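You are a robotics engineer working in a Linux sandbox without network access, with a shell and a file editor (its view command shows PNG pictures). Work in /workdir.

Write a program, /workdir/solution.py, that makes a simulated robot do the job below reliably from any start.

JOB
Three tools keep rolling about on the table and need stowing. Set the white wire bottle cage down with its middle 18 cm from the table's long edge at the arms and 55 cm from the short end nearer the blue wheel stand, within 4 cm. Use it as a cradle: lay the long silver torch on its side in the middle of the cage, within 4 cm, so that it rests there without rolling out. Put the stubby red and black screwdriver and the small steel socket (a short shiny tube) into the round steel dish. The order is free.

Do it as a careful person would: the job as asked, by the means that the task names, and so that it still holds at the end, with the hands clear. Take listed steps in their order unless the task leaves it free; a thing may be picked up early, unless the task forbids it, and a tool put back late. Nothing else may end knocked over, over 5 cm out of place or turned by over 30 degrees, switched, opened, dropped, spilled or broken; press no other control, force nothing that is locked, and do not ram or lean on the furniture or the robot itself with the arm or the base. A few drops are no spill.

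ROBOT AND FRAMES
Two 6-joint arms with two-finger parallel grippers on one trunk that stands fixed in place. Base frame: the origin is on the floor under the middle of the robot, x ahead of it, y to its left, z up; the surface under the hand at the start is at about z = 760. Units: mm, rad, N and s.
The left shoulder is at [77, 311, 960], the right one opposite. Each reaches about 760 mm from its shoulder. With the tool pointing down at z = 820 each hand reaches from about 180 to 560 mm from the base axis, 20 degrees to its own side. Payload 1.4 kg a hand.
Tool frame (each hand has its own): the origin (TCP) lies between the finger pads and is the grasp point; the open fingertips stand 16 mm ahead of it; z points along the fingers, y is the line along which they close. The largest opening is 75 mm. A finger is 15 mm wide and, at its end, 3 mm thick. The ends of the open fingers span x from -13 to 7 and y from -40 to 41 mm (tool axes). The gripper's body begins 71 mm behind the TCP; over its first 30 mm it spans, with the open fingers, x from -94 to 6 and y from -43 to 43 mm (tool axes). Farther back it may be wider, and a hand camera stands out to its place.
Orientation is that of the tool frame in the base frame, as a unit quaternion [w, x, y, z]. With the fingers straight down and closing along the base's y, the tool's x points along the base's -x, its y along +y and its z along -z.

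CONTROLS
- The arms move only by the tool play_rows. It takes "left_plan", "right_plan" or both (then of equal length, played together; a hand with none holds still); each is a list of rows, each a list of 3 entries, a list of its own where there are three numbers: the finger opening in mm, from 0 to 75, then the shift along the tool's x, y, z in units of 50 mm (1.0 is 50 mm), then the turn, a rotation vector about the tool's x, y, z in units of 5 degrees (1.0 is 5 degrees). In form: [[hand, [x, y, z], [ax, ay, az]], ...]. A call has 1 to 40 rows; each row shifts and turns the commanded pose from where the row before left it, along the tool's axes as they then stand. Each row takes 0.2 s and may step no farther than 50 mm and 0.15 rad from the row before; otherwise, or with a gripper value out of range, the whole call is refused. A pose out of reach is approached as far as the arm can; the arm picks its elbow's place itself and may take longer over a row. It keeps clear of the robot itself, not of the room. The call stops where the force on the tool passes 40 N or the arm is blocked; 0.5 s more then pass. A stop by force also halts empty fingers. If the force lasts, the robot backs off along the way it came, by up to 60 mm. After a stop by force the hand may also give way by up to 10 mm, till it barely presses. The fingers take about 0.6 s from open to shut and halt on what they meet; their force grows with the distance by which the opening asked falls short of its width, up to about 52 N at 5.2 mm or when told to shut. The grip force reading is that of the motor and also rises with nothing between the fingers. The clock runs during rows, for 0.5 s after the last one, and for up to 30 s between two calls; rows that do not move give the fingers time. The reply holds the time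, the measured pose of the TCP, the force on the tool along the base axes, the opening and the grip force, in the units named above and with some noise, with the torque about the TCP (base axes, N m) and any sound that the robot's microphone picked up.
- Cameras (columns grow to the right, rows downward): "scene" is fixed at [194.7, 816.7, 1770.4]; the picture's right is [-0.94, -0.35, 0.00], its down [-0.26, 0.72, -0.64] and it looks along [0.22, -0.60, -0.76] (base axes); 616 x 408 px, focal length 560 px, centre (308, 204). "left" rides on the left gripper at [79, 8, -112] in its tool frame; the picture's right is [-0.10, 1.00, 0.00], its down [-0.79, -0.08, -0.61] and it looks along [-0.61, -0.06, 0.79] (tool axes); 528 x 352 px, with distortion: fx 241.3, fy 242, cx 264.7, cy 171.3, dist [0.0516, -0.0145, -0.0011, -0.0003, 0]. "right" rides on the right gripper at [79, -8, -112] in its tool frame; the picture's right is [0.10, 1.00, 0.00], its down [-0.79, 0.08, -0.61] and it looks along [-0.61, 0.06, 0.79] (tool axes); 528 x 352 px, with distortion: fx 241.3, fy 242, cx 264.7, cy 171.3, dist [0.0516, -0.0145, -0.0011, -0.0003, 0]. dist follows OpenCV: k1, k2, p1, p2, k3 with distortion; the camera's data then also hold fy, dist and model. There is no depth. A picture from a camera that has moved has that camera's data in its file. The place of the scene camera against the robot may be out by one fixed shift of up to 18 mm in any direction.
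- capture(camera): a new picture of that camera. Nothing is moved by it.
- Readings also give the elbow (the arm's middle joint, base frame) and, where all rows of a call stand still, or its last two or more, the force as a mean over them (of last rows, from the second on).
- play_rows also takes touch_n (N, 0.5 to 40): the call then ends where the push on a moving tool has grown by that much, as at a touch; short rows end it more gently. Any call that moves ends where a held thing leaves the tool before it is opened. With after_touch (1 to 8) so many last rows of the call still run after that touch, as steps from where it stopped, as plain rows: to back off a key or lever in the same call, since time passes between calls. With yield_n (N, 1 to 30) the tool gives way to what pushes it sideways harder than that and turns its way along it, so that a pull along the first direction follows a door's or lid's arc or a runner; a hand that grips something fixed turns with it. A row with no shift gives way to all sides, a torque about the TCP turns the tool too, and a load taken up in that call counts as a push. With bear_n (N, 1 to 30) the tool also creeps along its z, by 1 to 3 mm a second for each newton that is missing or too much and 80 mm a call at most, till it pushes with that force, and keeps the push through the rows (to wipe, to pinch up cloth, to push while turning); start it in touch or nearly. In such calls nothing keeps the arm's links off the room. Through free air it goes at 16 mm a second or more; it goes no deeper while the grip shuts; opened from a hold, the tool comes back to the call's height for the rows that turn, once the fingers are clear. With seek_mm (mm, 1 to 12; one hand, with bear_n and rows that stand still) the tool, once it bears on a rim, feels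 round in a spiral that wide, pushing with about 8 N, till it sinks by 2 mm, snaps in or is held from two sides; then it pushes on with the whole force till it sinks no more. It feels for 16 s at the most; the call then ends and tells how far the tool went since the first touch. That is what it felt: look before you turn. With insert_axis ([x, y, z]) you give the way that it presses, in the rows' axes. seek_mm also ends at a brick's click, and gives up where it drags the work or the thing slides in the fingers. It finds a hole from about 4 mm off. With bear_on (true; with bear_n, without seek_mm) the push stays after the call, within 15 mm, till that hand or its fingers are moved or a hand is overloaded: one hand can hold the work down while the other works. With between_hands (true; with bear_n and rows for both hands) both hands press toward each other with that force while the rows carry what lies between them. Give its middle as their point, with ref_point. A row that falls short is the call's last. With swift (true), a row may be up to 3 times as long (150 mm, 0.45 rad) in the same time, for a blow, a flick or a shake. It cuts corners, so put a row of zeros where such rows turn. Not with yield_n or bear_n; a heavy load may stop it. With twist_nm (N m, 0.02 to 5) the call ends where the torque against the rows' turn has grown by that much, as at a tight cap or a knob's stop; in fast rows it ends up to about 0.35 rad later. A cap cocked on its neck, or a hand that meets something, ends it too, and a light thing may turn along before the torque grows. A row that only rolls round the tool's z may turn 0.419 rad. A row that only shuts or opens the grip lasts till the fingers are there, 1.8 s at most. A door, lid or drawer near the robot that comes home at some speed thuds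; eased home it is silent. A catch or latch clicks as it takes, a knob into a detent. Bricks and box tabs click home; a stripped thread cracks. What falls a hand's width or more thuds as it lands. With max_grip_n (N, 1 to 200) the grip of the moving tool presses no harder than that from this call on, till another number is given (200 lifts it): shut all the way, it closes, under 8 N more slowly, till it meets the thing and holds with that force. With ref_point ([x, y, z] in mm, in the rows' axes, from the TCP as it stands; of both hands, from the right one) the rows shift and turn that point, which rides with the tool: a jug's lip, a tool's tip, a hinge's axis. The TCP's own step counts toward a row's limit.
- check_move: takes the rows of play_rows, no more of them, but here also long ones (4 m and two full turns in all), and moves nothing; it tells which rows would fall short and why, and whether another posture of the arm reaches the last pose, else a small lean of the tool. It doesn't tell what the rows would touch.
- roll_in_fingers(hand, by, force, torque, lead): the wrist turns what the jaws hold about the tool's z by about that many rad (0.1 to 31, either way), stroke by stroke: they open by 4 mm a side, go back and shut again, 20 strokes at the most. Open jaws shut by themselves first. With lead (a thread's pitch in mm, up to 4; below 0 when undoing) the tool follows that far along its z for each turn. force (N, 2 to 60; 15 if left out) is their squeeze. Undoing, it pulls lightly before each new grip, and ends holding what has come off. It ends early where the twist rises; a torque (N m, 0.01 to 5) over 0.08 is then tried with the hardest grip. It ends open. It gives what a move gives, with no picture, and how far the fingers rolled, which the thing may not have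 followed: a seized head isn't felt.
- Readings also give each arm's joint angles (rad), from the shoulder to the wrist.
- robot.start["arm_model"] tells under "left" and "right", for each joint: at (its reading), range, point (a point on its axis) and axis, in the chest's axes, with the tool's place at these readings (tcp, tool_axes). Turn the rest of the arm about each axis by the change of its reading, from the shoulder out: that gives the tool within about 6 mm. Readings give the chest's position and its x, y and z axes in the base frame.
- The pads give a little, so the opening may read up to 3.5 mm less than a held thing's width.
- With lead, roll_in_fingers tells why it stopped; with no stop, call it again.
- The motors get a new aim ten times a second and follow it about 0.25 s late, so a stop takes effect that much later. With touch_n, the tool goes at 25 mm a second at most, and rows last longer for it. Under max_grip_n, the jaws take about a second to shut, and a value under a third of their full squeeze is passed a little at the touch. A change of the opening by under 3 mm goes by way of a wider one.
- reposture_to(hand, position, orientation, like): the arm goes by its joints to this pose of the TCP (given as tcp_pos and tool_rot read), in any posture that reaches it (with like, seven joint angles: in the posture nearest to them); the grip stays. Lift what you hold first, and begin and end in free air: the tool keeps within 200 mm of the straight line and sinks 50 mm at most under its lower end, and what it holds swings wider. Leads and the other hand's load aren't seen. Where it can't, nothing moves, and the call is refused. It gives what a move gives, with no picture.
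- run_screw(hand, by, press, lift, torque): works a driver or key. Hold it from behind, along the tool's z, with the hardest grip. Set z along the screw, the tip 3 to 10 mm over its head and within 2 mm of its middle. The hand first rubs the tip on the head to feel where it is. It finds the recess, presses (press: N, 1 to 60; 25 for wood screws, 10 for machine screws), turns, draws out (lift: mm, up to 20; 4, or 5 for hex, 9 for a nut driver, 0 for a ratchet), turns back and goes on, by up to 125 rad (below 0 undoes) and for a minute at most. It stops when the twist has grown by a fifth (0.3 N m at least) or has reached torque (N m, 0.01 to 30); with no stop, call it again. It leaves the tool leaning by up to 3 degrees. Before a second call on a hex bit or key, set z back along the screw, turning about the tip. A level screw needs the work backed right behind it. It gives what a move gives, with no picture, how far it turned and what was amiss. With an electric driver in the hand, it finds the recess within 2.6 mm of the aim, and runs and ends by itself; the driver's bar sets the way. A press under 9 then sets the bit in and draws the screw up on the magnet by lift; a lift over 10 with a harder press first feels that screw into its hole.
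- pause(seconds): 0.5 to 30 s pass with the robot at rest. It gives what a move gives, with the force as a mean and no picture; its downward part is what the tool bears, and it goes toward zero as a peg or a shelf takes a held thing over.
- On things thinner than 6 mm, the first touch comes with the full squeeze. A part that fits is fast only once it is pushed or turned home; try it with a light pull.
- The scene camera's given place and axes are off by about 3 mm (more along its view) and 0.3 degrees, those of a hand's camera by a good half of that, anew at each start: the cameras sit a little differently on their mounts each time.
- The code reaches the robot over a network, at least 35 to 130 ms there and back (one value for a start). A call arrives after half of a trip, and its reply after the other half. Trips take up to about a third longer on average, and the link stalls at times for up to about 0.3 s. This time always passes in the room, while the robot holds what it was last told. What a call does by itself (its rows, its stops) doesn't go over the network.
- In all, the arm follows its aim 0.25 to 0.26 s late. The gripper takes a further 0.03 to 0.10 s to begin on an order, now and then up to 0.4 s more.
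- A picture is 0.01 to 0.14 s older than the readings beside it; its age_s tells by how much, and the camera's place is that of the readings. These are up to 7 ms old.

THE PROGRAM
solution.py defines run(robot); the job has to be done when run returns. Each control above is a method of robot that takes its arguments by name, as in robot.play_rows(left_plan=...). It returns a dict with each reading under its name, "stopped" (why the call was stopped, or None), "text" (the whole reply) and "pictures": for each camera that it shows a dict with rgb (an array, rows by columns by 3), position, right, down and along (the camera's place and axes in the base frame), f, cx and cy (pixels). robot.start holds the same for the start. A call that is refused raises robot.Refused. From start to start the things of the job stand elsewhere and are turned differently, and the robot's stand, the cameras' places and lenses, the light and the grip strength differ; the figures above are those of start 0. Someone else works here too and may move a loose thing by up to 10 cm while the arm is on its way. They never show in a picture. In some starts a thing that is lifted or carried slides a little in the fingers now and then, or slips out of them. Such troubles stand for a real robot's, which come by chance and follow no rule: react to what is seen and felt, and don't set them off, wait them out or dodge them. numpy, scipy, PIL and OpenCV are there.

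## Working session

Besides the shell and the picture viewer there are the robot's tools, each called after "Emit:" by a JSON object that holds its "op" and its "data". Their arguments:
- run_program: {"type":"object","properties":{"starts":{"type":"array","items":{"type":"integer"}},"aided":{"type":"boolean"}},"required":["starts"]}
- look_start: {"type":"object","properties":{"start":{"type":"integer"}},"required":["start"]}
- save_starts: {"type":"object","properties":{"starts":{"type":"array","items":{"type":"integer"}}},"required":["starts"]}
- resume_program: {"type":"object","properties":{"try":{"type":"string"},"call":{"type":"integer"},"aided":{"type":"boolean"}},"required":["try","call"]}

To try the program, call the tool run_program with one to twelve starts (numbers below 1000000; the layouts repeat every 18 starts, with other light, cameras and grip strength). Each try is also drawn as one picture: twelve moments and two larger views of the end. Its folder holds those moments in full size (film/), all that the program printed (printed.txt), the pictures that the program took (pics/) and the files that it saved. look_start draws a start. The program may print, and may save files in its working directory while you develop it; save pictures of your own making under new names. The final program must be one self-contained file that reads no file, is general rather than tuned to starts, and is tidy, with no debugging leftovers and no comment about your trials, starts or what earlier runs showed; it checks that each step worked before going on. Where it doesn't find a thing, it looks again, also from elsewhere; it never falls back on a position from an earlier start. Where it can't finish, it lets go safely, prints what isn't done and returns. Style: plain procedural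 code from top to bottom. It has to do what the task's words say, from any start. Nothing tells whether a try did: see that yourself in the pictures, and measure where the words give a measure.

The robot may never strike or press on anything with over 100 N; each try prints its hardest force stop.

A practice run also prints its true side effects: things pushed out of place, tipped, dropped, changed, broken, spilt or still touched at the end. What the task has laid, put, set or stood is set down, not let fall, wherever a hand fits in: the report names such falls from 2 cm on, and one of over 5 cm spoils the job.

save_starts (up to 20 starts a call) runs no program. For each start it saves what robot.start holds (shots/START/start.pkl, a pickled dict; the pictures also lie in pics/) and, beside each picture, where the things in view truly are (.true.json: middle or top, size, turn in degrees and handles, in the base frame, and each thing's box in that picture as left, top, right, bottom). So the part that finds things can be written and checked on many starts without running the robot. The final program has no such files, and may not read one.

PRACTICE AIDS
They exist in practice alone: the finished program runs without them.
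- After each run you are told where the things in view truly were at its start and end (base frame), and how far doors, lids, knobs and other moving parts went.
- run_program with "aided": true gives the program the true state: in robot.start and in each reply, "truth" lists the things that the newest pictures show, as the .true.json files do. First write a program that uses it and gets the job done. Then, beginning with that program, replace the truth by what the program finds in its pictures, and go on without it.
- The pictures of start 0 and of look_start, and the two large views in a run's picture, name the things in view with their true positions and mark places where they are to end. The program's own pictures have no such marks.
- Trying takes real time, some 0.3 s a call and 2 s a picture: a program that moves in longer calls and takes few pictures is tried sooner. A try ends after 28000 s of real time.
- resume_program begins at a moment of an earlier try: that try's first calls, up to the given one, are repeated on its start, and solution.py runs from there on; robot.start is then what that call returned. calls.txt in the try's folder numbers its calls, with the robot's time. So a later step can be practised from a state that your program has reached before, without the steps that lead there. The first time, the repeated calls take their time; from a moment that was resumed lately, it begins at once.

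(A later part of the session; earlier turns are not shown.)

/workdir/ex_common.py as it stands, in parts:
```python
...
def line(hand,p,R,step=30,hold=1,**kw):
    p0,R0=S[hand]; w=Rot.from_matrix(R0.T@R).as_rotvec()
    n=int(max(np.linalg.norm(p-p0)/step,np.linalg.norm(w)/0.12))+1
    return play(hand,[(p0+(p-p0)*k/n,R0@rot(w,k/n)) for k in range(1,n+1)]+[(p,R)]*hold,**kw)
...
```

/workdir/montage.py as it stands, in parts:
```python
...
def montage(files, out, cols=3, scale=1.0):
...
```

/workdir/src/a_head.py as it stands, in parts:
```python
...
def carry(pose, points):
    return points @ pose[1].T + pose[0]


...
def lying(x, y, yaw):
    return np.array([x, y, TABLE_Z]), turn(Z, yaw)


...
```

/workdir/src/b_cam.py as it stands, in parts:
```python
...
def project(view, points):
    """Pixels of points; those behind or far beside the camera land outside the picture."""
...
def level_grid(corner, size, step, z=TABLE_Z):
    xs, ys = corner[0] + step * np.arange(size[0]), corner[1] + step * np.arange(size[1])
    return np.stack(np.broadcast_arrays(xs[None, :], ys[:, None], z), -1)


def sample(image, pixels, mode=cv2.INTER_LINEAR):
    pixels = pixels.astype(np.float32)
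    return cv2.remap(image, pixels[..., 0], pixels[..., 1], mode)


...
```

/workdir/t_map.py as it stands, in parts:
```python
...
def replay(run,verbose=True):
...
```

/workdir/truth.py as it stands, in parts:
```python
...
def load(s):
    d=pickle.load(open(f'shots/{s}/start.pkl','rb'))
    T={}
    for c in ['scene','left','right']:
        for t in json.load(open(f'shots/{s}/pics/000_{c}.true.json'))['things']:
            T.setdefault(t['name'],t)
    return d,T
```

```bash
cd /workdir && cat src/c_table.py src/d_map.py src/e_body.py
```

```text
# ---------------------------------------------------------------- the table

def bright_edges(view):
    """Points on the table's plane where something darker borders on the light top, and their normals."""
    grid = level_grid((-500, -1100), (540, 640), 4.0)
    pixels = project(view, grid)
    seen = cv2.erode(sample(np.ones(view["grey"].shape, np.float32), pixels), disc(4)) > 0.99
    light = blur(sample(np.log(view["grey"] + 10), pixels), 1.0)
    gx, gy = cv2.Sobel(light, -1, 1, 0), cv2.Sobel(light, -1, 0, 1)
    edge = cv2.Canny((gx * 1000).astype(np.int16), (gy * 1000).astype(np.int16), 120, 240, L2gradient=True)
    top = np.log(np.percentile(view["grey"], 85) + 10)
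    keep = (edge > 0) & seen & (cv2.dilate(light, disc(3)) > top - 0.3)
    normals = np.c_[gx[keep], gy[keep]]
    return grid[keep][:, :2], normals / np.linalg.norm(normals, axis=1, keepdims=True)


def best_line(points, normals, normal, low, high):
    """Offset and members of the best filled line with this normal."""
    offset = points @ normal
    facing = normals @ normal > 0.97
    count, bins = np.histogram(offset[facing], np.arange(low, high, 2.0))
    best = bins[np.convolve(count, [1, 2, 2, 1], "same").argmax()]
    return facing & (np.abs(offset - best) < 4.5)


def find_corners(view):
    """Corners of the long edge at the arms, each as (point, along the edge, into the table)."""
    points, normals = bright_edges(view)
    tried = [np.array([np.cos(a), np.sin(a)]) for a in np.radians(np.arange(-100, 100, 0.5))]
    front = max((best_line(points, normals, n, 80, 700) for n in tried), key=np.sum)
    if front.sum() < 50:
        return []
    middle = points[front].mean(0)
    inward = np.linalg.svd(points[front] - middle, full_matrices=False)[2][1]
    inward = inward * np.sign(inward @ middle)
    depth = (points - middle) @ inward
    corners = []
    for along in (np.array([inward[1], -inward[0]]), np.array([-inward[1], inward[0]])):
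        last = np.percentile(points[front] @ along, 3)
        near = (depth > 0) & (depth < 450)
        end = best_line(points[near], normals[near], along, last - 500, last + 20)
        if end.sum() >= 15 and depth[near][end].min() < 60:
            corner = middle + along * np.median((points[near][end] - middle) @ along)
            corners.append((corner, along, inward))
    return corners


def inside_table(points):
    """How far points lie inside the two edges at the known corner."""
    corner, along, inward = STATE["table"]
    return np.minimum((points[..., :2] - corner) @ along, (points[..., :2] - corner) @ inward)


def table_point(from_end, from_edge):
    corner, along, inward = STATE["table"]
    return corner + from_end * along + from_edge * inward


# ---------------------------------------------------------------- self-calibration on the wood grain
#
# The joints read some degrees off and the scene camera stands off its given place. Matching the
# grain of the table top between pictures tells where each picture was truly taken from.

GRAIN_CORNER, GRAIN_SIZE, GRAIN_STEP = np.array([40.0, -680.0]), (540, 850), 2.0
PATCH = 12
JOINT_DOUBT = np.radians([0.15, 0.3, 0.4, 3.0, 3.0, 6.0])
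JOINT_PLAY = np.radians([0.08, 0.15, 0.2, 0.3, 0.3, 0.3])
MOUNT_DOUBT = 1.5
SCENE_DOUBT = np.array([12.0, 12.0, 12.0, 0.006, 0.006, 0.006])


def camera_pose(view, error, mount_shift):
    """Pose of a camera, given the errors of its arm's joints or of its own place and turn."""
    if view["camera"] == "scene":
        return view["given"][0] + error[:3], turn(error[3:], 1.0) @ view["given"][1]
    tool = forward(view["camera"], view["joints"] + error)
    return compose(tool, shifted(STATE["mount"][view["camera"]], mount_shift))


def wood_grain(view):
    """Top view of the grain at even contrast, and the mask of the bare wood."""
    grid = level_grid(GRAIN_CORNER, GRAIN_SIZE, GRAIN_STEP)
    pixels = project(view, grid)
    height = view["pose"][0][2] - TABLE_Z
    distance = np.linalg.norm(grid - view["pose"][0], axis=-1)
    light = np.log(view["grey"] + 10)
    light = sample(blur(light, 0.9) if height < 300 else light, pixels)
    wood = (sample(view["free"], pixels) > 0.99) & (distance < 3.2 * height) & (inside_table(grid) > -10)
    if wood.sum() < 2000:
        return None, None
    wood &= light > np.percentile(light[wood], 70) - 0.6
    wood = cv2.erode(wood.astype(np.float32), disc(3))

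    def mean(image, sigma):
        return blur(image * wood, sigma) / (blur(wood, sigma) + 1e-3)

    grain = (mean(light, 0.8) - mean(light, 4.0)) * wood
    return grain / np.sqrt(mean(grain ** 2, 6.0) + 0.004 ** 2), wood > 0


def match_grain(view, other, reach):
    """Rays to the same spots of the table in two views, or None."""
    share = cv2.blur((view["wood"] & other["wood"]).astype(np.float32), (2 * PATCH + 1,) * 2)
    spots = np.argwhere(share[PATCH:-PATCH:9, PATCH:-PATCH:9] > 0.65) * 9 + PATCH
    padded = np.pad(other["grain"], reach)
    pairs = []
    for y, x in spots[::len(spots) // 250 + 1]:
        patch = view["grain"][y - PATCH:y + PATCH + 1, x - PATCH:x + PATCH + 1]
        area = padded[y - PATCH:y + PATCH + 2 * reach + 1, x - PATCH:x + PATCH + 2 * reach + 1]
        fit = cv2.matchTemplate(area, patch, cv2.TM_CCORR) / ((patch ** 2).sum() + 100)
        _, peak, _, (i, j) = cv2.minMaxLoc(fit)
        if peak > 0.33 and 0 < i < 2 * reach and 0 < j < 2 * reach:
            di = (fit[j, i + 1] - fit[j, i - 1]) / (4 * peak - 2 * fit[j, i + 1] - 2 * fit[j, i - 1] + 1e-6)
            dj = (fit[j + 1, i] - fit[j - 1, i]) / (4 * peak - 2 * fit[j + 1, i] - 2 * fit[j - 1, i] + 1e-6)
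            pairs.append((x, y, x + i + di - reach, y + j + dj - reach))
    if len(pairs) < 15:
        return None
    pairs = np.array(pairs)
    agree = cv2.findHomography(pairs[:, :2], pairs[:, 2:], cv2.RANSAC, 0.9)[1].ravel() > 0
    if agree.sum() < max(15, 0.3 * len(pairs)):
        return None
    pairs = pairs[agree][::agree.sum() // 70 + 1]
    found = []
    for v, cells in ((view, pairs[:, :2]), (other, pairs[:, 2:])):
        points = np.c_[GRAIN_CORNER + GRAIN_STEP * cells, np.full(len(cells), TABLE_Z)]
        found.append(carry(inverse(v["grain pose"]), points))
    return found


def link_view(index, reach):
    """Match a view with the scene picture and with the hand pictures that overlap it most."""
    views = STATE["views"]
    view = views[index]
    STATE["links"] = [link for link in STATE["links"] if link[0] != index]
    shared = [(view["wood"] & other["wood"]).sum() for other in views[1:index]]
    for k in [0] + list(np.argsort(shared)[::-1][:3] + 1):
        found = match_grain(view, views[k], reach)
        if found:
            STATE["links"].append((index, k, *found))


def adjust(rounds=3):
    """Least squares for the errors of all views, of both arms' joints and of the cameras' mounts."""
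    views, count = STATE["views"], 6 * len(STATE["views"])
    first = {"left": count, "right": count + 9}
    x = np.concatenate([v["error"] for v in views] + [STATE["bias"]["left"], STATE["bias"]["right"]])
    prior = np.diag(1 / np.r_[SCENE_DOUBT, np.tile(JOINT_PLAY, len(views) - 1),
                              np.tile(np.r_[JOINT_DOUBT, [MOUNT_DOUBT] * 3], 2)])
    columns = [np.r_[0:6, 0:3]]
    for k, view in enumerate(views[1:], 1):
        at = first[view["camera"]]
        prior[6 * k:6 * k + 6, at:at + 6] = -np.diag(1 / JOINT_PLAY)
        columns.append(np.r_[6 * k:6 * k + 6, at + 6:at + 9])
    nudges = np.vstack([np.zeros(9), np.eye(9) * 1e-5])
    for _ in range(rounds):
        poses = [[camera_pose(v, (x[c] + n)[:6], (x[c] + n)[6:]) for n in nudges] for v, c in zip(views, columns)]
        normal, slope = prior.T @ prior, prior.T @ (prior @ x)
        for a, b, rays_a, rays_b in STATE["links"]:
            hits_a = np.array([on_table(p, rays_a).ravel() for p in poses[a]])
            hits_b = np.array([on_table(p, rays_b).ravel() for p in poses[b]])
            miss = hits_a[0] - hits_b[0]
            doubt = 2.0 if b == 0 else np.repeat(np.hypot(rays_a[:, 2], rays_b[:, 2]), 2) / 350
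            weight = 1 / (doubt ** 2 + miss ** 2 / (1 + np.median(miss ** 2)))
            change = np.vstack([hits_a[1:] - hits_a[0], hits_b[0] - hits_b[1:]]) / 1e-5
            both = np.r_[columns[a], columns[b]]
            np.add.at(normal, np.ix_(both, both), (change * weight) @ change.T)
            np.add.at(slope, both, (change * weight) @ miss)
        x = x - np.linalg.solve(normal, slope)
    for hand in SIDE:
        STATE["bias"][hand] = x[first[hand]:first[hand] + 9]
    for view, c in zip(views, columns):
        view["error"] = x[c][:6]
        view["pose"] = camera_pose(view, x[c][:6], x[c][6:])


def lay_grain(view):
    view["grain"], view["wood"] = wood_grain(view)
    view["grain pose"] = view["pose"]
    return view["grain"] is not None


def calibrate_with(view):
    """Tie a hand picture to the earlier ones and renew what is known of that arm's errors."""
    if lay_grain(view):
        STATE["views"].append(view)
        for reach in (32, 10):
            link_view(len(STATE["views"]) - 1, reach)
            adjust()
            drift = np.linalg.norm(rotvec(view["pose"][1] @ view["grain pose"][1].T))
            if drift < 0.015 or not lay_grain(view):
                break
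        if view["grain"] is None:
            STATE["views"].pop()
            STATE["links"] = [link for link in STATE["links"] if link[0] < len(STATE["views"])]
    STATE["offset"][view["camera"]] = view["error"]


def make_view(camera, picture):
    axes = np.array([picture["right"], picture["down"], picture["along"]], float).T
    view = {"camera": camera, "rgb": np.asarray(picture["rgb"])}
    view["given"] = np.array(picture["position"], float), Rotation.from_matrix(axes).as_matrix()
    view["matrix"], view["dist"] = lens(picture)
    view["grey"] = view["rgb"].astype(np.float32).mean(2)
    if camera == "scene":
        view["error"] = STATE["views"][0]["error"] if STATE["views"] else np.zeros(6)
        view["pose"] = camera_pose(view, view["error"], None)
    else:
        STATE["mount"].setdefault(camera, compose(inverse(read_pose(camera)), view["given"]))
        view["joints"] = solve_joints(camera, compose(view["given"], inverse(STATE["mount"][camera])))
        if view["joints"] is None:
            view["joints"] = read_joints(camera)
        view["error"] = STATE["bias"][camera][:6]
        view["pose"] = camera_pose(view, view["error"], STATE["bias"][camera][6:])
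    view["free"] = unhidden(view)
    return view


def unhidden(view):
    """Mask of what the robot's own hands and arms leave in view."""
    free = np.ones(view["grey"].shape, np.float32)
    for hand in SIDE:
        tool, opening = tool_pose(hand), finger_gap(hand)
        if hand == view["camera"]:
            solids = [carry(tool, part) for part in hand_solids(opening)[:3]]
        else:
            solids = [carry(tool, part) for part in hand_solids(opening)] + arm_solids(hand, true_joints(hand))
        for solid in solids:
            if carry(inverse(view["pose"]), solid)[:, 2].min() > 20:
                cv2.fillConvexPoly(free, cv2.convexHull(project(view, solid).astype(np.int32)), 0)
    return cv2.erode(free, disc(5 if view["camera"] in SIDE else 2))


def look(camera):
    view = make_view(camera, STATE["robot"].capture(camera=camera)["pictures"][camera])
    if camera in SIDE:
        calibrate_with(view)
    return view


# ---------------------------------------------------------------- the robot's body

FINGER_Z = np.array([-71.0, -53.0, -45.0, -36.0, -25.0, -12.0, 0.0, 16.0])
FINGER_BACK = np.array([-94.0, -94.0, -94.0, -64.0, -46.0, -32.0, -20.0, -7.0])
FINGER_THICK = np.array([25.0, 23.5, 20.0, 16.5, 12.0, 6.8, 4.8, 3.0])
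FINGER_FRONT = 7.0
PALM = np.array([[-94.0, -46.0, -101.0], [7.0, 46.0, -58.0]])
MOTOR = np.array([[-78.0, -34.0, -215.0], [-10.0, 34.0, -101.0]])
CAMERA_ARM = np.array([[-10.0, -24.0, -146.0], [106.0, 24.0, -104.0]])
BEAM = np.array([[-95.0, -430.0, 806.0], [172.0, 430.0, 880.0]])
MAST = np.array([[-95.0, -45.0, 0.0], [0.0, 45.0, 2000.0]])


def read_pose(hand):
    reading = STATE["reading"]
    return (np.array(reading[hand + "_tcp_pos"], float),
            Rotation.from_quat(np.roll(reading[hand + "_tool_rot"], -1)).as_matrix())


def read_joints(hand):
    return np.delete(STATE["reading"][hand + "_joint angles"], 2)


def true_joints(hand):
    return read_joints(hand) + STATE["offset"][hand]


def tool_pose(hand):
    return forward(hand, true_joints(hand))


def finger_gap(hand):
    return STATE["reading"][hand + "_finger_gap"]


def box_corners(box):
    return np.array([[x, y, z] for x in box[:, 0] for y in box[:, 1] for z in box[:, 2]])


def box_distance(points, box):
    beyond = np.maximum(box[0] - points, points - box[1])
    return np.linalg.norm(np.maximum(beyond, 0), axis=-1) + np.minimum(beyond.max(-1), 0)


def hand_solids(opening):
    """Corner points of the two fingers, the palm, the motor and the camera, in tool axes."""
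    front, inner = np.full(len(FINGER_Z), FINGER_FRONT), np.full(len(FINGER_Z), opening / 2)
    finger = np.vstack([np.c_[x, y, FINGER_Z] for x in (front, FINGER_BACK) for y in (inner, inner + FINGER_THICK)])
    return [finger, finger * [1, -1, 1], box_corners(PALM), box_corners(MOTOR), box_corners(CAMERA_ARM)]


def arm_solids(hand, q):
    joints, cube = arm_points(hand, q), box_corners(np.array([[-42.0] * 3, [42.0] * 3]))
    return [np.vstack([a + cube, b + cube]) for a, b in zip(joints, joints[1:])]


def arm_balls(hand, q):
    """The arm's links as rows of (x, y, z, radius)."""
    joints = arm_points(hand, q)
    points = np.vstack([np.linspace(a, b, 5) for a, b in zip(joints, joints[1:])])
    return np.c_[points, np.full(len(points), 52.0)]


def hand_distance(points, opening):
    """Distance of points, in tool axes, from the hand."""
    x, y, z = points[:, 0], np.abs(points[:, 1]) - opening / 2, points[:, 2]
    beyond = np.c_[np.maximum(x - FINGER_FRONT, 0.7 * (np.interp(z, FINGER_Z, FINGER_BACK) - x)),
                   np.maximum(-y, 0.93 * (y - np.interp(z, FINGER_Z, FINGER_THICK))),
                   np.maximum(z - FINGER_Z[-1], FINGER_Z[0] - z)]
    finger = np.linalg.norm(np.maximum(beyond, 0), axis=1) + np.minimum(beyond.max(1), 0)
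    return np.min([finger] + [box_distance(points, box) for box in (PALM, MOTOR, CAMERA_ARM)], axis=0)
```

```bash
cd /workdir && cat truth.py montage.py t_map.py ex_common.py lib0.py; cat solution.py | tail -80
```

```text
import json, pickle, numpy as np
def load(s):
    d=pickle.load(open(f'shots/{s}/start.pkl','rb'))
    T={}
    for c in ['scene','left','right']:
        for t in json.load(open(f'shots/{s}/pics/000_{c}.true.json'))['things']:
            T.setdefault(t['name'],t)
    return d,T
import sys, cv2, numpy as np
def montage(files, out, cols=3, scale=1.0):
    ims=[cv2.imread(f) if isinstance(f,str) else f for f in files]
    ims=[cv2.resize(i,None,fx=scale,fy=scale,interpolation=cv2.INTER_CUBIC if scale>1 else cv2.INTER_AREA) for i in ims]
    h=max(i.shape[0] for i in ims); w=max(i.shape[1] for i in ims)
    rows=(len(ims)+cols-1)//cols
    M=np.zeros((rows*h,cols*w,3),np.uint8)
    for k,i in enumerate(ims):
        M[(k//cols)*h:(k//cols)*h+i.shape[0],(k%cols)*w:(k%cols)*w+i.shape[1]]=i
    cv2.imwrite(out,M)
if __name__=='__main__':
    montage(sys.argv[4:],sys.argv[1],int(sys.argv[2]),float(sys.argv[3]))
for f in ['a_head','b_cam','c_table','d_map','e_body']: exec(open(f'src/{f}.py').read())
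import pickle,time,sys
from montage import montage
np.set_printoptions(precision=2,suppress=True,linewidth=160)
def replay(run,verbose=True):
    L=pickle.load(open(f'runs/{run}/log.pkl','rb')); st=L[0][1]
    STATE.update(reading=st,views=[],links=[],mount={},bias={h:np.zeros(9) for h in SIDE},offset={h:np.zeros(6) for h in SIDE})
    sc=make_view('scene',st['pictures']['scene']); STATE['table']=find_corners(sc)[0]; lay_grain(sc); STATE['views'].append(sc)
    out=[]
    for h in SIDE: calibrate_with(make_view(h,st['pictures'][h]))
    for tag,r in L:
        if tag.startswith('snap') and tag.split()[1]!='scene':
            h=tag.split()[1]; STATE['reading']=r['state']; t0=time.time(); v=make_view(h,r['pictures'][h]); p0=v['pose']; calibrate_with(v); out.append(v)
            k=len(STATE['views'])-1; lk=[l for l in STATE['links'] if l[0]==k]
            if verbose: print(h,'%.1fs'%(time.time()-t0),[(int(l[1]),len(l[2]),round(float(np.std(on_table(v['pose'],l[2])-on_table(STATE['views'][l[1]]['pose'],l[3]))),1)) for l in lk],v['pose'][0]-p0[0],np.degrees(v['error']))
    print(STATE['bias'],sc['error'])
    t=[t for t in st['truth'] if t['name']=='table front strip'][0]; a=np.radians(t['yaw']); u=np.array([np.cos(a),np.sin(a)]); n=np.array([-u[1],u[0]]); g=np.array(t['top'][:2])-10*u+55*n
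    print('goal err before',table_point(550,180)-g); STATE['table']=find_corners(sc)[0]; print('after',(table_point(550,180)-g)@np.c_[u,n],np.degrees(heading(STATE['table'][1])-a))
    return out
if __name__=='__main__':
    replay('004_start15'); V=replay('005_start0')
    montage([(v['rgb'][:,:,::-1]*(0.5+0.5*v['free'][...,None])).astype(np.uint8) for v in [V[0],V[21],V[26],STATE['views'][0]]],'v/m0.png',2)
S={}
LOG=[]
def init(robot):
    S['robot']=robot; S['last']=robot.start; LOG.append(('start',robot.start))
    for h in SIDE: S[h]=pose(robot.start,h); S[h+'gap']=75
def play(hand,poses,gap=None,tag='',**kw):
    if gap is not None: S[hand+'gap']=gap
    rows=[];p0,R0=S[hand]
    for p,R in poses:
        rows.append([float(S[hand+'gap']),(R0.T@(p-p0)/50).tolist(),(Rot.from_matrix(R0.T@R).as_rotvec(degrees=True)/5).tolist()]); p0,R0=p,R
    for i in range(0,len(rows),40):
        r=S['robot'].play_rows(**{hand+'_plan':rows[i:i+40]},**kw); S['last']=r; LOG.append((tag or 'play',r))
        if r['stopped']:
            print('stopped',r['stopped']); S[hand]=pose(r,hand); return r
    S[hand]=(p0,R0)
    return r
def line(hand,p,R,step=30,hold=1,**kw):
    p0,R0=S[hand]; w=Rot.from_matrix(R0.T@R).as_rotvec()
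    n=int(max(np.linalg.norm(p-p0)/step,np.linalg.norm(w)/0.12))+1
    return play(hand,[(p0+(p-p0)*k/n,R0@rot(w,k/n)) for k in range(1,n+1)]+[(p,R)]*hold,**kw)
def swing(hand,p,R,**kw):
    q0=ik(hand,*S[hand]); q1=ik(hand,p,R)
    n=2
    while True:
        P=[fk(hand,q0+(q1-q0)*k/n) for k in range(n+1)]
        if all(np.linalg.norm(a[0]-b[0])<40 and Rot.from_matrix(a[1].T@b[1]).magnitude()<0.13 for a,b in zip(P,P[1:])): break
        n+=1
    return play(hand,P[1:]+P[-1:],**kw)
def snap(cam,tag=''):
    r=S['robot'].capture(camera=cam); r=dict(r); r['state']={k:v for k,v in S['last'].items() if k not in('pictures','truth')}; r['cmd']={h:S[h] for h in SIDE}; LOG.append(('snap '+cam+' '+tag,r)); return r
def done():
    pickle.dump(LOG,open('log.pkl','wb'))
def truth(name):
    for t in S['robot'].start['truth']:
        if t['name']==name: return t
def view(hand,target,dist,az,tilt,back=0.0):
    # tool turned to heading az (camera looks that way), leaned by tilt (positive: camera looks more downward)
    R=rot(Z,az)@rot(Y,tilt)@DOWN
    d=R@np.array([-0.61+back,0,0.79]); d/=np.linalg.norm(d)
    return np.array(target)-d*dist-R@np.array([79,0,-112]),R
import numpy as np, pickle, cv2
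from scipy.spatial.transform import Rotation as Rot
np.set_printoptions(precision=3,suppress=True,linewidth=160)
SIDE={'left':1.0,'right':-1.0}
DOWN=np.diag([-1.0,1.0,-1.0])
WRIST=np.array([44.0,0.0,166.3])
LOW=np.array([-2.58,-1.535,0.035,-1.535,0.035,-2.059]); HIGH=np.array([3.019,2.059,3.054,1.535,3.106,2.059])
FORE=np.hypot(245,60); FORE_A=np.arctan2(60,245)
def rot(axis,a):
    return Rot.from_rotvec(np.asarray(axis,float)*a).as_matrix()
X,Y,Z=np.eye(3)
def fk(hand,q):
    s=SIDE[hand]
    a=q[1]; b=a+q[2]-FORE_A; phi=q[1]+q[2]+q[3]-np.pi
    w=np.array([20+264*np.sin(a)+FORE*np.sin(b)-74*np.sin(phi),0,264*np.cos(a)+FORE*np.cos(b)-74*np.cos(phi)])
    Rz=rot(Z,-s*q[0])
    R=Rz@Rot.from_euler('YXZ',[phi,s*(q[4]-np.pi/2),s*q[5]]).as_matrix()@DOWN
    return np.array([60,300*s,960])+Rz@w+R@WRIST,R
def ik(hand,p,R):
    s=SIDE[hand]
    w=p-R@WRIST-np.array([60,300*s,960])
    yaw=np.arctan2(w[1],w[0])
    phi,a6,a7=Rot.from_matrix(rot(Z,-yaw)@R@DOWN).as_euler('YXZ')
    r=np.hypot(w[0],w[1])-20+74*np.sin(phi); h=w[2]+74*np.cos(phi)
    c=(r*r+h*h-264**2-FORE**2)/(2*264*FORE)
    if abs(c)>1: return None
    e=np.arccos(c)
    a=np.arctan2(r,h)-np.arctan2(FORE*np.sin(e),264+FORE*np.cos(e))
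    q=np.array([-s*yaw,a,e+FORE_A,phi+np.pi-a-e-FORE_A,np.pi/2+s*a6,s*a7])
    return q
def margin(q):
    return -1 if q is None else min((q-LOW).min(),(HIGH-q).min())
def pose(r,hand):
    return np.array(r[hand+'_tcp_pos']),Rot.from_quat(r[hand+'_tool_rot'],scalar_first=True).as_matrix()
def joints(r,hand):
    return np.delete(r[hand+'_joint angles'],2)
    yaw=np.arctan2(w[1],w[0])
    phi,a6,a7=Rot.from_matrix(rot(Z,-yaw)@R@DOWN).as_euler('YXZ')
    r=np.hypot(w[0],w[1])-20+74*np.sin(phi); h=w[2]+74*np.cos(phi)
    c=(r*r+h*h-264**2-FORE**2)/(2*264*FORE)
    if abs(c)>1: return None
    e=np.arccos(c)
    a=np.arctan2(r,h)-np.arctan2(FORE*np.sin(e),264+FORE*np.cos(e))
    q=np.array([-s*yaw,a,e+FORE_A,phi+np.pi-a-e-FORE_A,np.pi/2+s*a6,s*a7])
    return q
def margin(q):
    return -1 if q is None else min((q-LOW).min(),(HIGH-q).min())
def pose(r,hand):
    return np.array(r[hand+'_tcp_pos']),Rot.from_quat(r[hand+'_tool_rot'],scalar_first=True).as_matrix()
def joints(r,hand):
    return np.delete(r[hand+'_joint angles'],2)
S={}
LOG=[]
def init(robot):
    S['robot']=robot; S['last']=robot.start; LOG.append(('start',robot.start))
    for h in SIDE: S[h]=pose(robot.start,h); S[h+'gap']=75
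def play(hand,poses,gap=None,tag='',**kw):
    if gap is not None: S[hand+'gap']=gap
    rows=[];p0,R0=S[hand]
    for p,R in poses:
        rows.append([float(S[hand+'gap']),(R0.T@(p-p0)/50).tolist(),(Rot.from_matrix(R0.T@R).as_rotvec(degrees=True)/5).tolist()]); p0,R0=p,R
    for i in range(0,len(rows),40):
        r=S['robot'].play_rows(**{hand+'_plan':rows[i:i+40]},**kw); S['last']=r; LOG.append((tag or 'play',r))
        if r['stopped']:
            print('stopped',r['stopped']); S[hand]=pose(r,hand); return r
    S[hand]=(p0,R0)
    return r
def line(hand,p,R,step=30,hold=1,**kw):
    p0,R0=S[hand]; w=Rot.from_matrix(R0.T@R).as_rotvec()
    n=int(max(np.linalg.norm(p-p0)/step,np.linalg.norm(w)/0.12))+1
    return play(hand,[(p0+(p-p0)*k/n,R0@rot(w,k/n)) for k in range(1,n+1)]+[(p,R)]*hold,**kw)
def swing(hand,p,R,**kw):
    q0=ik(hand,*S[hand]); q1=ik(hand,p,R)
    n=2
    while True:
        P=[fk(hand,q0+(q1-q0)*k/n) for k in range(n+1)]
        if all(np.linalg.norm(a[0]-b[0])<40 and Rot.from_matrix(a[1].T@b[1]).magnitude()<0.13 for a,b in zip(P,P[1:])): break
        n+=1
    return play(hand,P[1:]+P[-1:],**kw)
def snap(cam,tag=''):
    r=S['robot'].capture(camera=cam); r=dict(r); r['state']={k:v for k,v in S['last'].items() if k not in('pictures','truth')}; r['cmd']={h:S[h] for h in SIDE}; LOG.append(('snap '+cam+' '+tag,r)); return r
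def done():
    pickle.dump(LOG,open('log.pkl','wb'))
def truth(name):
    for t in S['robot'].start['truth']:
        if t['name']==name: return t
def view(hand,target,dist,az,tilt,back=0.0):
    # tool turned to heading az (camera looks that way), leaned by tilt (positive: camera looks more downward)
    R=rot(Z,az)@rot(Y,tilt)@DOWN
    d=R@np.array([-0.61+back,0,0.79]); d/=np.linalg.norm(d)
    return np.array(target)-d*dist-R@np.array([79,0,-112]),R
def run(robot):
    init(robot)
    try:
        swing('left',np.array([250,450,960.]),DOWN)
        snap('scene')
        for name,hand,dists in [('13 mm socket','right',[200]),('stubby screwdriver','right',[220]),('steel parts dish','right',[260])]:
            c=np.array(truth(name)['centre'])
            for dist in dists:
              for tilt in [0,0.45]:
                for az in np.radians([-60,0,60,120])[::(1 if tilt==0 else -1)]:
                    p,R=view(hand,c,dist,az,tilt,0.2)
                    q=ik(hand,p,R)
                    if margin(q)<0.05 or p[2]<835: print('skip',name,dist,tilt,az); continue
                    swing(hand,p,R); snap(hand,name)
        swing('right',np.array([400,-50,900.]),DOWN)
        for g in [0,20,40,75]:
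            line('right',*S['right'],gap=g,hold=6); snap('right','gap %d'%g)
        line('right',*S['right'],gap=30,hold=6)
        for az,gaz in [(-90,90),(-90,0),(-90,-90),(-60,45)]:
            swing('right',np.array([400,-50,900.]),rot(Z,np.radians(gaz))@DOWN if gaz!=-90 else rot(Z,-1.2)@DOWN)
            p,R=view('left',[400,-50,950],380,np.radians(az),-0.75,0.2)
            print(p,margin(ik('left',p,R)))
            if margin(ik('left',p,R))>0: swing('left',p,R); snap('left','grip')
            snap('scene')
    finally: done()
```

View /workdir/start0/pics/000_scene.png

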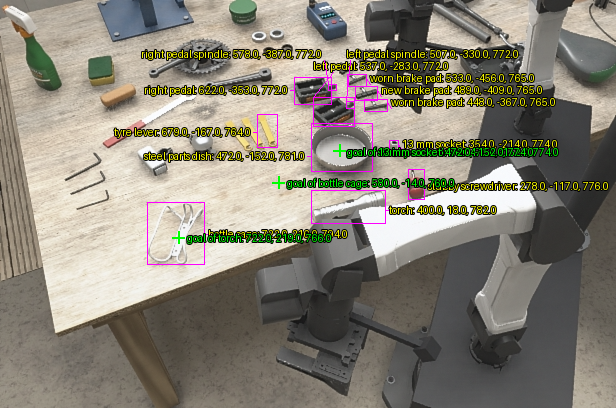

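```bash
cd /workdir && ls runs/004_start15 runs/004_start15/pics | head -80; ls runs/005_start0/pics | head -100; cat > t.py <<'E'
import pickle,numpy as np
from montage import montage
for run,out in (('004_start15','v/a.png'),('005_start0','v/b.png')):
    L=pickle.load(open(f'runs/{run}/log.pkl','rb'))
    ims=[r['pictures'][t.split()[1]]['rgb'][:,:,::-1] for t,r in L if t.startswith('snap') and t.split()[1]!='scene']
    print(len(ims))
    montage([np.ascontiguousarray(i) for i in ims[::3][:9]],out,3,1.0)
E
python t.py; python - <<'E'
from truth import load
d,T=load(0)
for k,v in T.items(): print(k,{a:b for a,b in v.items() if a not in('name','box')})
E
```

```text
runs/004_start15:
calls.txt
film
film.png
log.pkl
pics
printed.txt
solution.py
views.pkl

runs/004_start15/pics:
000_left.json
000_left.png
000_right.json
000_right.png
000_scene.json
000_scene.png
002_scene.json
002_scene.png
004_left.json
004_left.png
006_left.json
006_left.png
009_left.json
009_left.png
011_left.json
011_left.png
013_left.json
013_left.png
016_left.json
016_left.png
019_left.json
019_left.png
021_left.json
021_left.png
023_left.json
023_left.png
026_left.json
026_left.png
028_left.json
028_left.png
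030_left.json
030_left.png
033_left.json
033_left.png
035_left.json
035_left.png
038_left.json
038_left.png
040_left.json
040_left.png
042_left.json
042_left.png
045_left.json
045_left.png
047_left.json
047_left.png
049_left.json
049_left.png
052_left.json
052_left.png
054_left.json
054_left.png
056_left.json
056_left.png
059_left.json
059_left.png
061_left.json
061_left.png
063_left.json
063_left.png
000_left.json
000_left.png
000_right.json
000_right.png
000_scene.json
000_scene.png
002_scene.json
002_scene.png
004_right.json
004_right.png
007_right.json
007_right.png
009_right.json
009_right.png
012_right.json
012_right.png
014_right.json
014_right.png
016_right.json
016_right.png
019_right.json
019_right.png
021_right.json
021_right.png
023_right.json
023_right.png
026_right.json
026_right.png
028_right.json
028_right.png
031_right.json
031_right.png
033_right.json
033_right.png
035_right.json
035_right.png
038_right.json
038_right.png
040_right.json
040_right.png
042_right.json
042_right.png
045_right.json
045_right.png
047_right.json
047_right.png
050_right.json
050_right.png
052_right.json
052_right.png
056_right.json
056_right.png
058_right.json
058_right.png
061_right.json
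061_right.png
063_right.json
063_right.png
069_left.json
069_left.png
070_scene.json
070_scene.png
073_left.json
073_left.png
074_scene.json
074_scene.png
077_left.json
077_left.png
078_scene.json
078_scene.png
082_left.json
082_left.png
083_scene.json
083_scene.png
26
29
bottle cage {'centre': [722.0, 216.0, 794.0], 'size': [150.0, 87.0, 68.0], 'yaw': 103.0, 'tilt': 0, 'foot_top_z': [760.0, 828.0]}
table front strip {'top': [534.0, 18.0, 760.0], 'size': [1100.0, 240.0], 'yaw': -135.0}
torch {'centre': [400.0, 18.0, 782.0], 'size': [167.0, 44.0, 44.0], 'yaw': -145.0, 'tilt': 0, 'foot_top_z': [760.0, 804.0], 'handles': [[419.0, 32.0, 778.0]]}
stubby screwdriver {'centre': [278.0, -117.0, 776.0], 'size': [95.0, 36.0, 33.0], 'yaw': -70.0, 'tilt': 0, 'foot_top_z': [760.0, 793.0], 'handles': [[269.0, -92.0, 776.0]]}
parts dish {'top': [472.0, -152.0, 774.0], 'size': [94.0, 94.0], 'yaw': -45.0}
13 mm socket {'centre': [354.0, -214.0, 774.0], 'size': [19.0, 18.0, 28.0], 'yaw': 31.0, 'tilt': 0, 'foot_top_z': [760.0, 788.0]}
steel parts dish {'centre': [472.0, -152.0, 781.0], 'size': [150.0, 146.0, 42.0], 'yaw': -45.0, 'tilt': 0, 'foot_top_z': [760.0, 802.0]}
worn brake pad {'centre': [448.0, -367.0, 765.0], 'size': [66.0, 34.0, 10.0], 'yaw': -145.0, 'tilt': 0, 'foot_top_z': [760.0, 770.0]}
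left pedal {'centre': [537.0, -283.0, 772.0], 'size': [90.0, 68.0, 25.0], 'yaw': -123.0, 'tilt': 0, 'foot_top_z': [760.0, 785.0]}
left pedal spindle {'centre': [507.0, -330.0, 772.0], 'moves': 'turns', 'axis': [-0.54, -0.84, 0.0], 'pivot': [510.0, -325.0, 772.0], 'now': -0.0, 'shut_open': [0.0, 360.0]}
16-tooth sprocket {'centre': [368.0, -452.0, 761.0], 'size': [69.0, 69.0, 2.0], 'yaw': -135.0, 'tilt': 0, 'foot_top_z': [760.0, 762.0]}
new brake pad {'centre': [489.0, -409.0, 765.0], 'size': [66.0, 40.0, 10.0], 'yaw': -136.0, 'tilt': 0, 'foot_top_z': [760.0, 770.0]}
right pedal spindle {'centre': [578.0, -387.0, 772.0], 'moves': 'turns', 'axis': [-0.8, -0.6, 0.0], 'pivot': [582.0, -384.0, 772.0], 'now': -0.0, 'shut_open': [0.0, 360.0]}
right pedal {'centre': [622.0, -353.0, 772.0], 'size': [90.0, 68.0, 25.0], 'yaw': -143.0, 'tilt': 0, 'foot_top_z': [760.0, 785.0]}
tyre lever {'centre': [679.0, -167.0, 764.0], 'size': [125.0, 23.0, 9.0], 'yaw': -51.0, 'tilt': 0, 'foot_top_z': [759.0, 768.0]}
```

View /workdir/v/a.png

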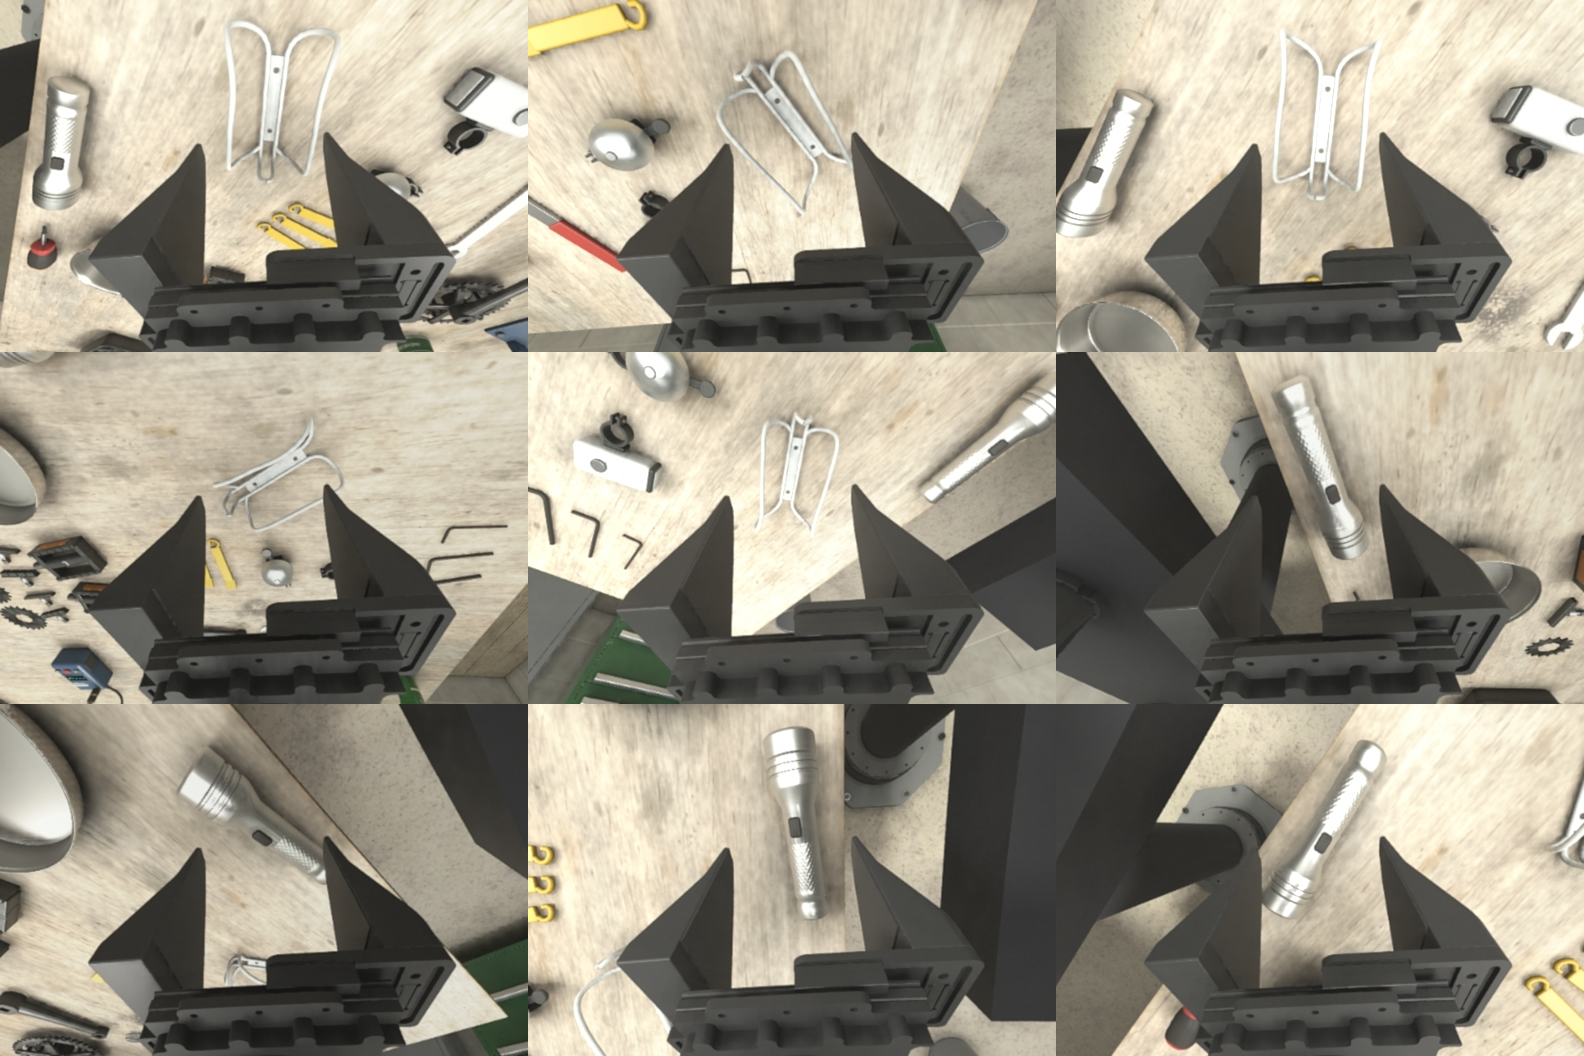

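View /workdir/v/b.png

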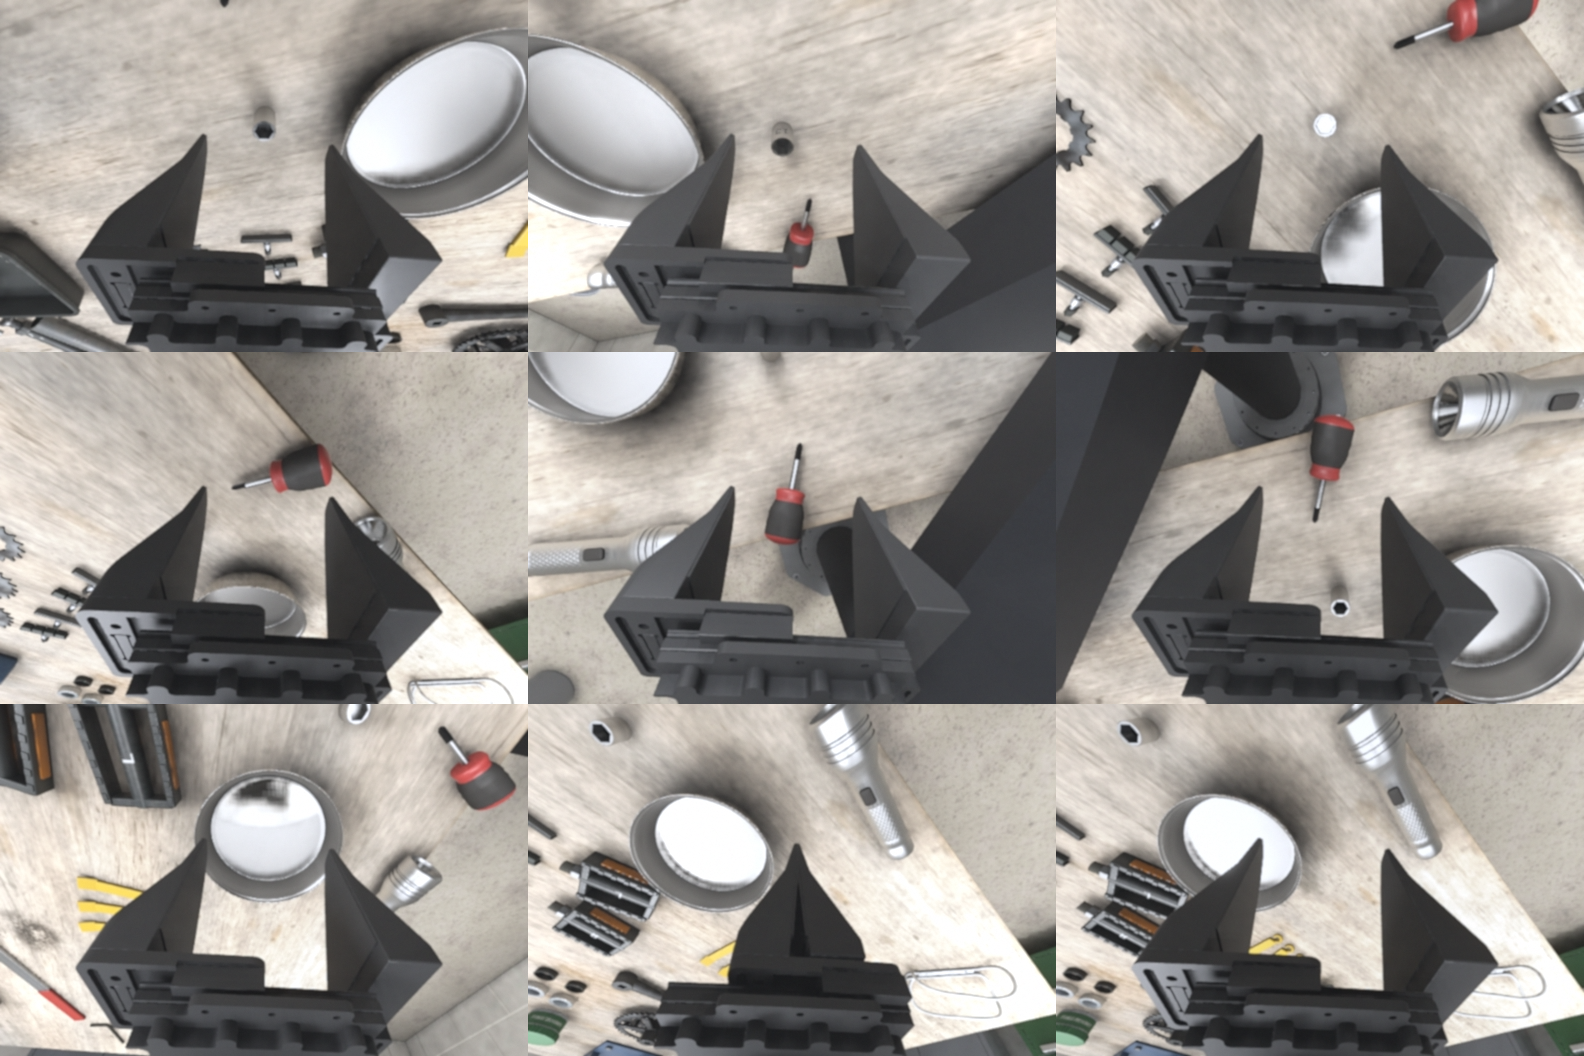

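```bash
cd /workdir && cat > t.py <<'E'
from t_map import *
V=replay('005_start0',False)
pickle.dump([{k:v[k] for k in ('rgb','pose','matrix','dist','free','grey','camera')} for v in V],open('v/V5.pkl','wb'))
def top(v,c,yaw,z,size,step):
    g=level_grid((-size[0]/2,-size[1]/2),(int(size[0]/step),int(size[1]/step)),step,z-760)
    P=carry(lying(c[0],c[1],yaw),g)
    im=np.ascontiguousarray(sample(v['rgb'],project(v,P),cv2.INTER_CUBIC)[:,:,::-1])
    for k in range(-100,101,10):
        x=int((k+size[0]/2)/step); cv2.line(im,(x,0),(x,8 if k else 20),(255,0,0),1)
        y=int((k+size[1]/2)/step); cv2.line(im,(0,y),(8 if k else 20,y),(255,0,0),1)
    return im
montage([top(V[i],(278,-117),np.radians(-70),776.5,(130,70),0.25) for i in range(8,16)],'v/a.png',3)
ims=[]
for z,r in ((802,74),(774,58),(764,58)):
  for i in (16,17,18,19,20):
    im=top(V[i],(472,-152),0,z,(190,190),0.6); ims.append(im)
montage(ims,'v/b.png',5)
E
python t.py
```

```text
{'left': array([ 0.01, -0.02,  0.  , -0.03,  0.03, -0.03, -1.49, -3.83,  7.39]), 'right': array([-0.01,  0.  ,  0.  ,  0.03,  0.02,  0.11,  0.97, -1.78, -0.45])} [ 22.77  -9.1  -20.29   0.    -0.    -0.02]
goal err before [0.93 1.02]
after [8.57 3.26] -1.0344499111200356
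```

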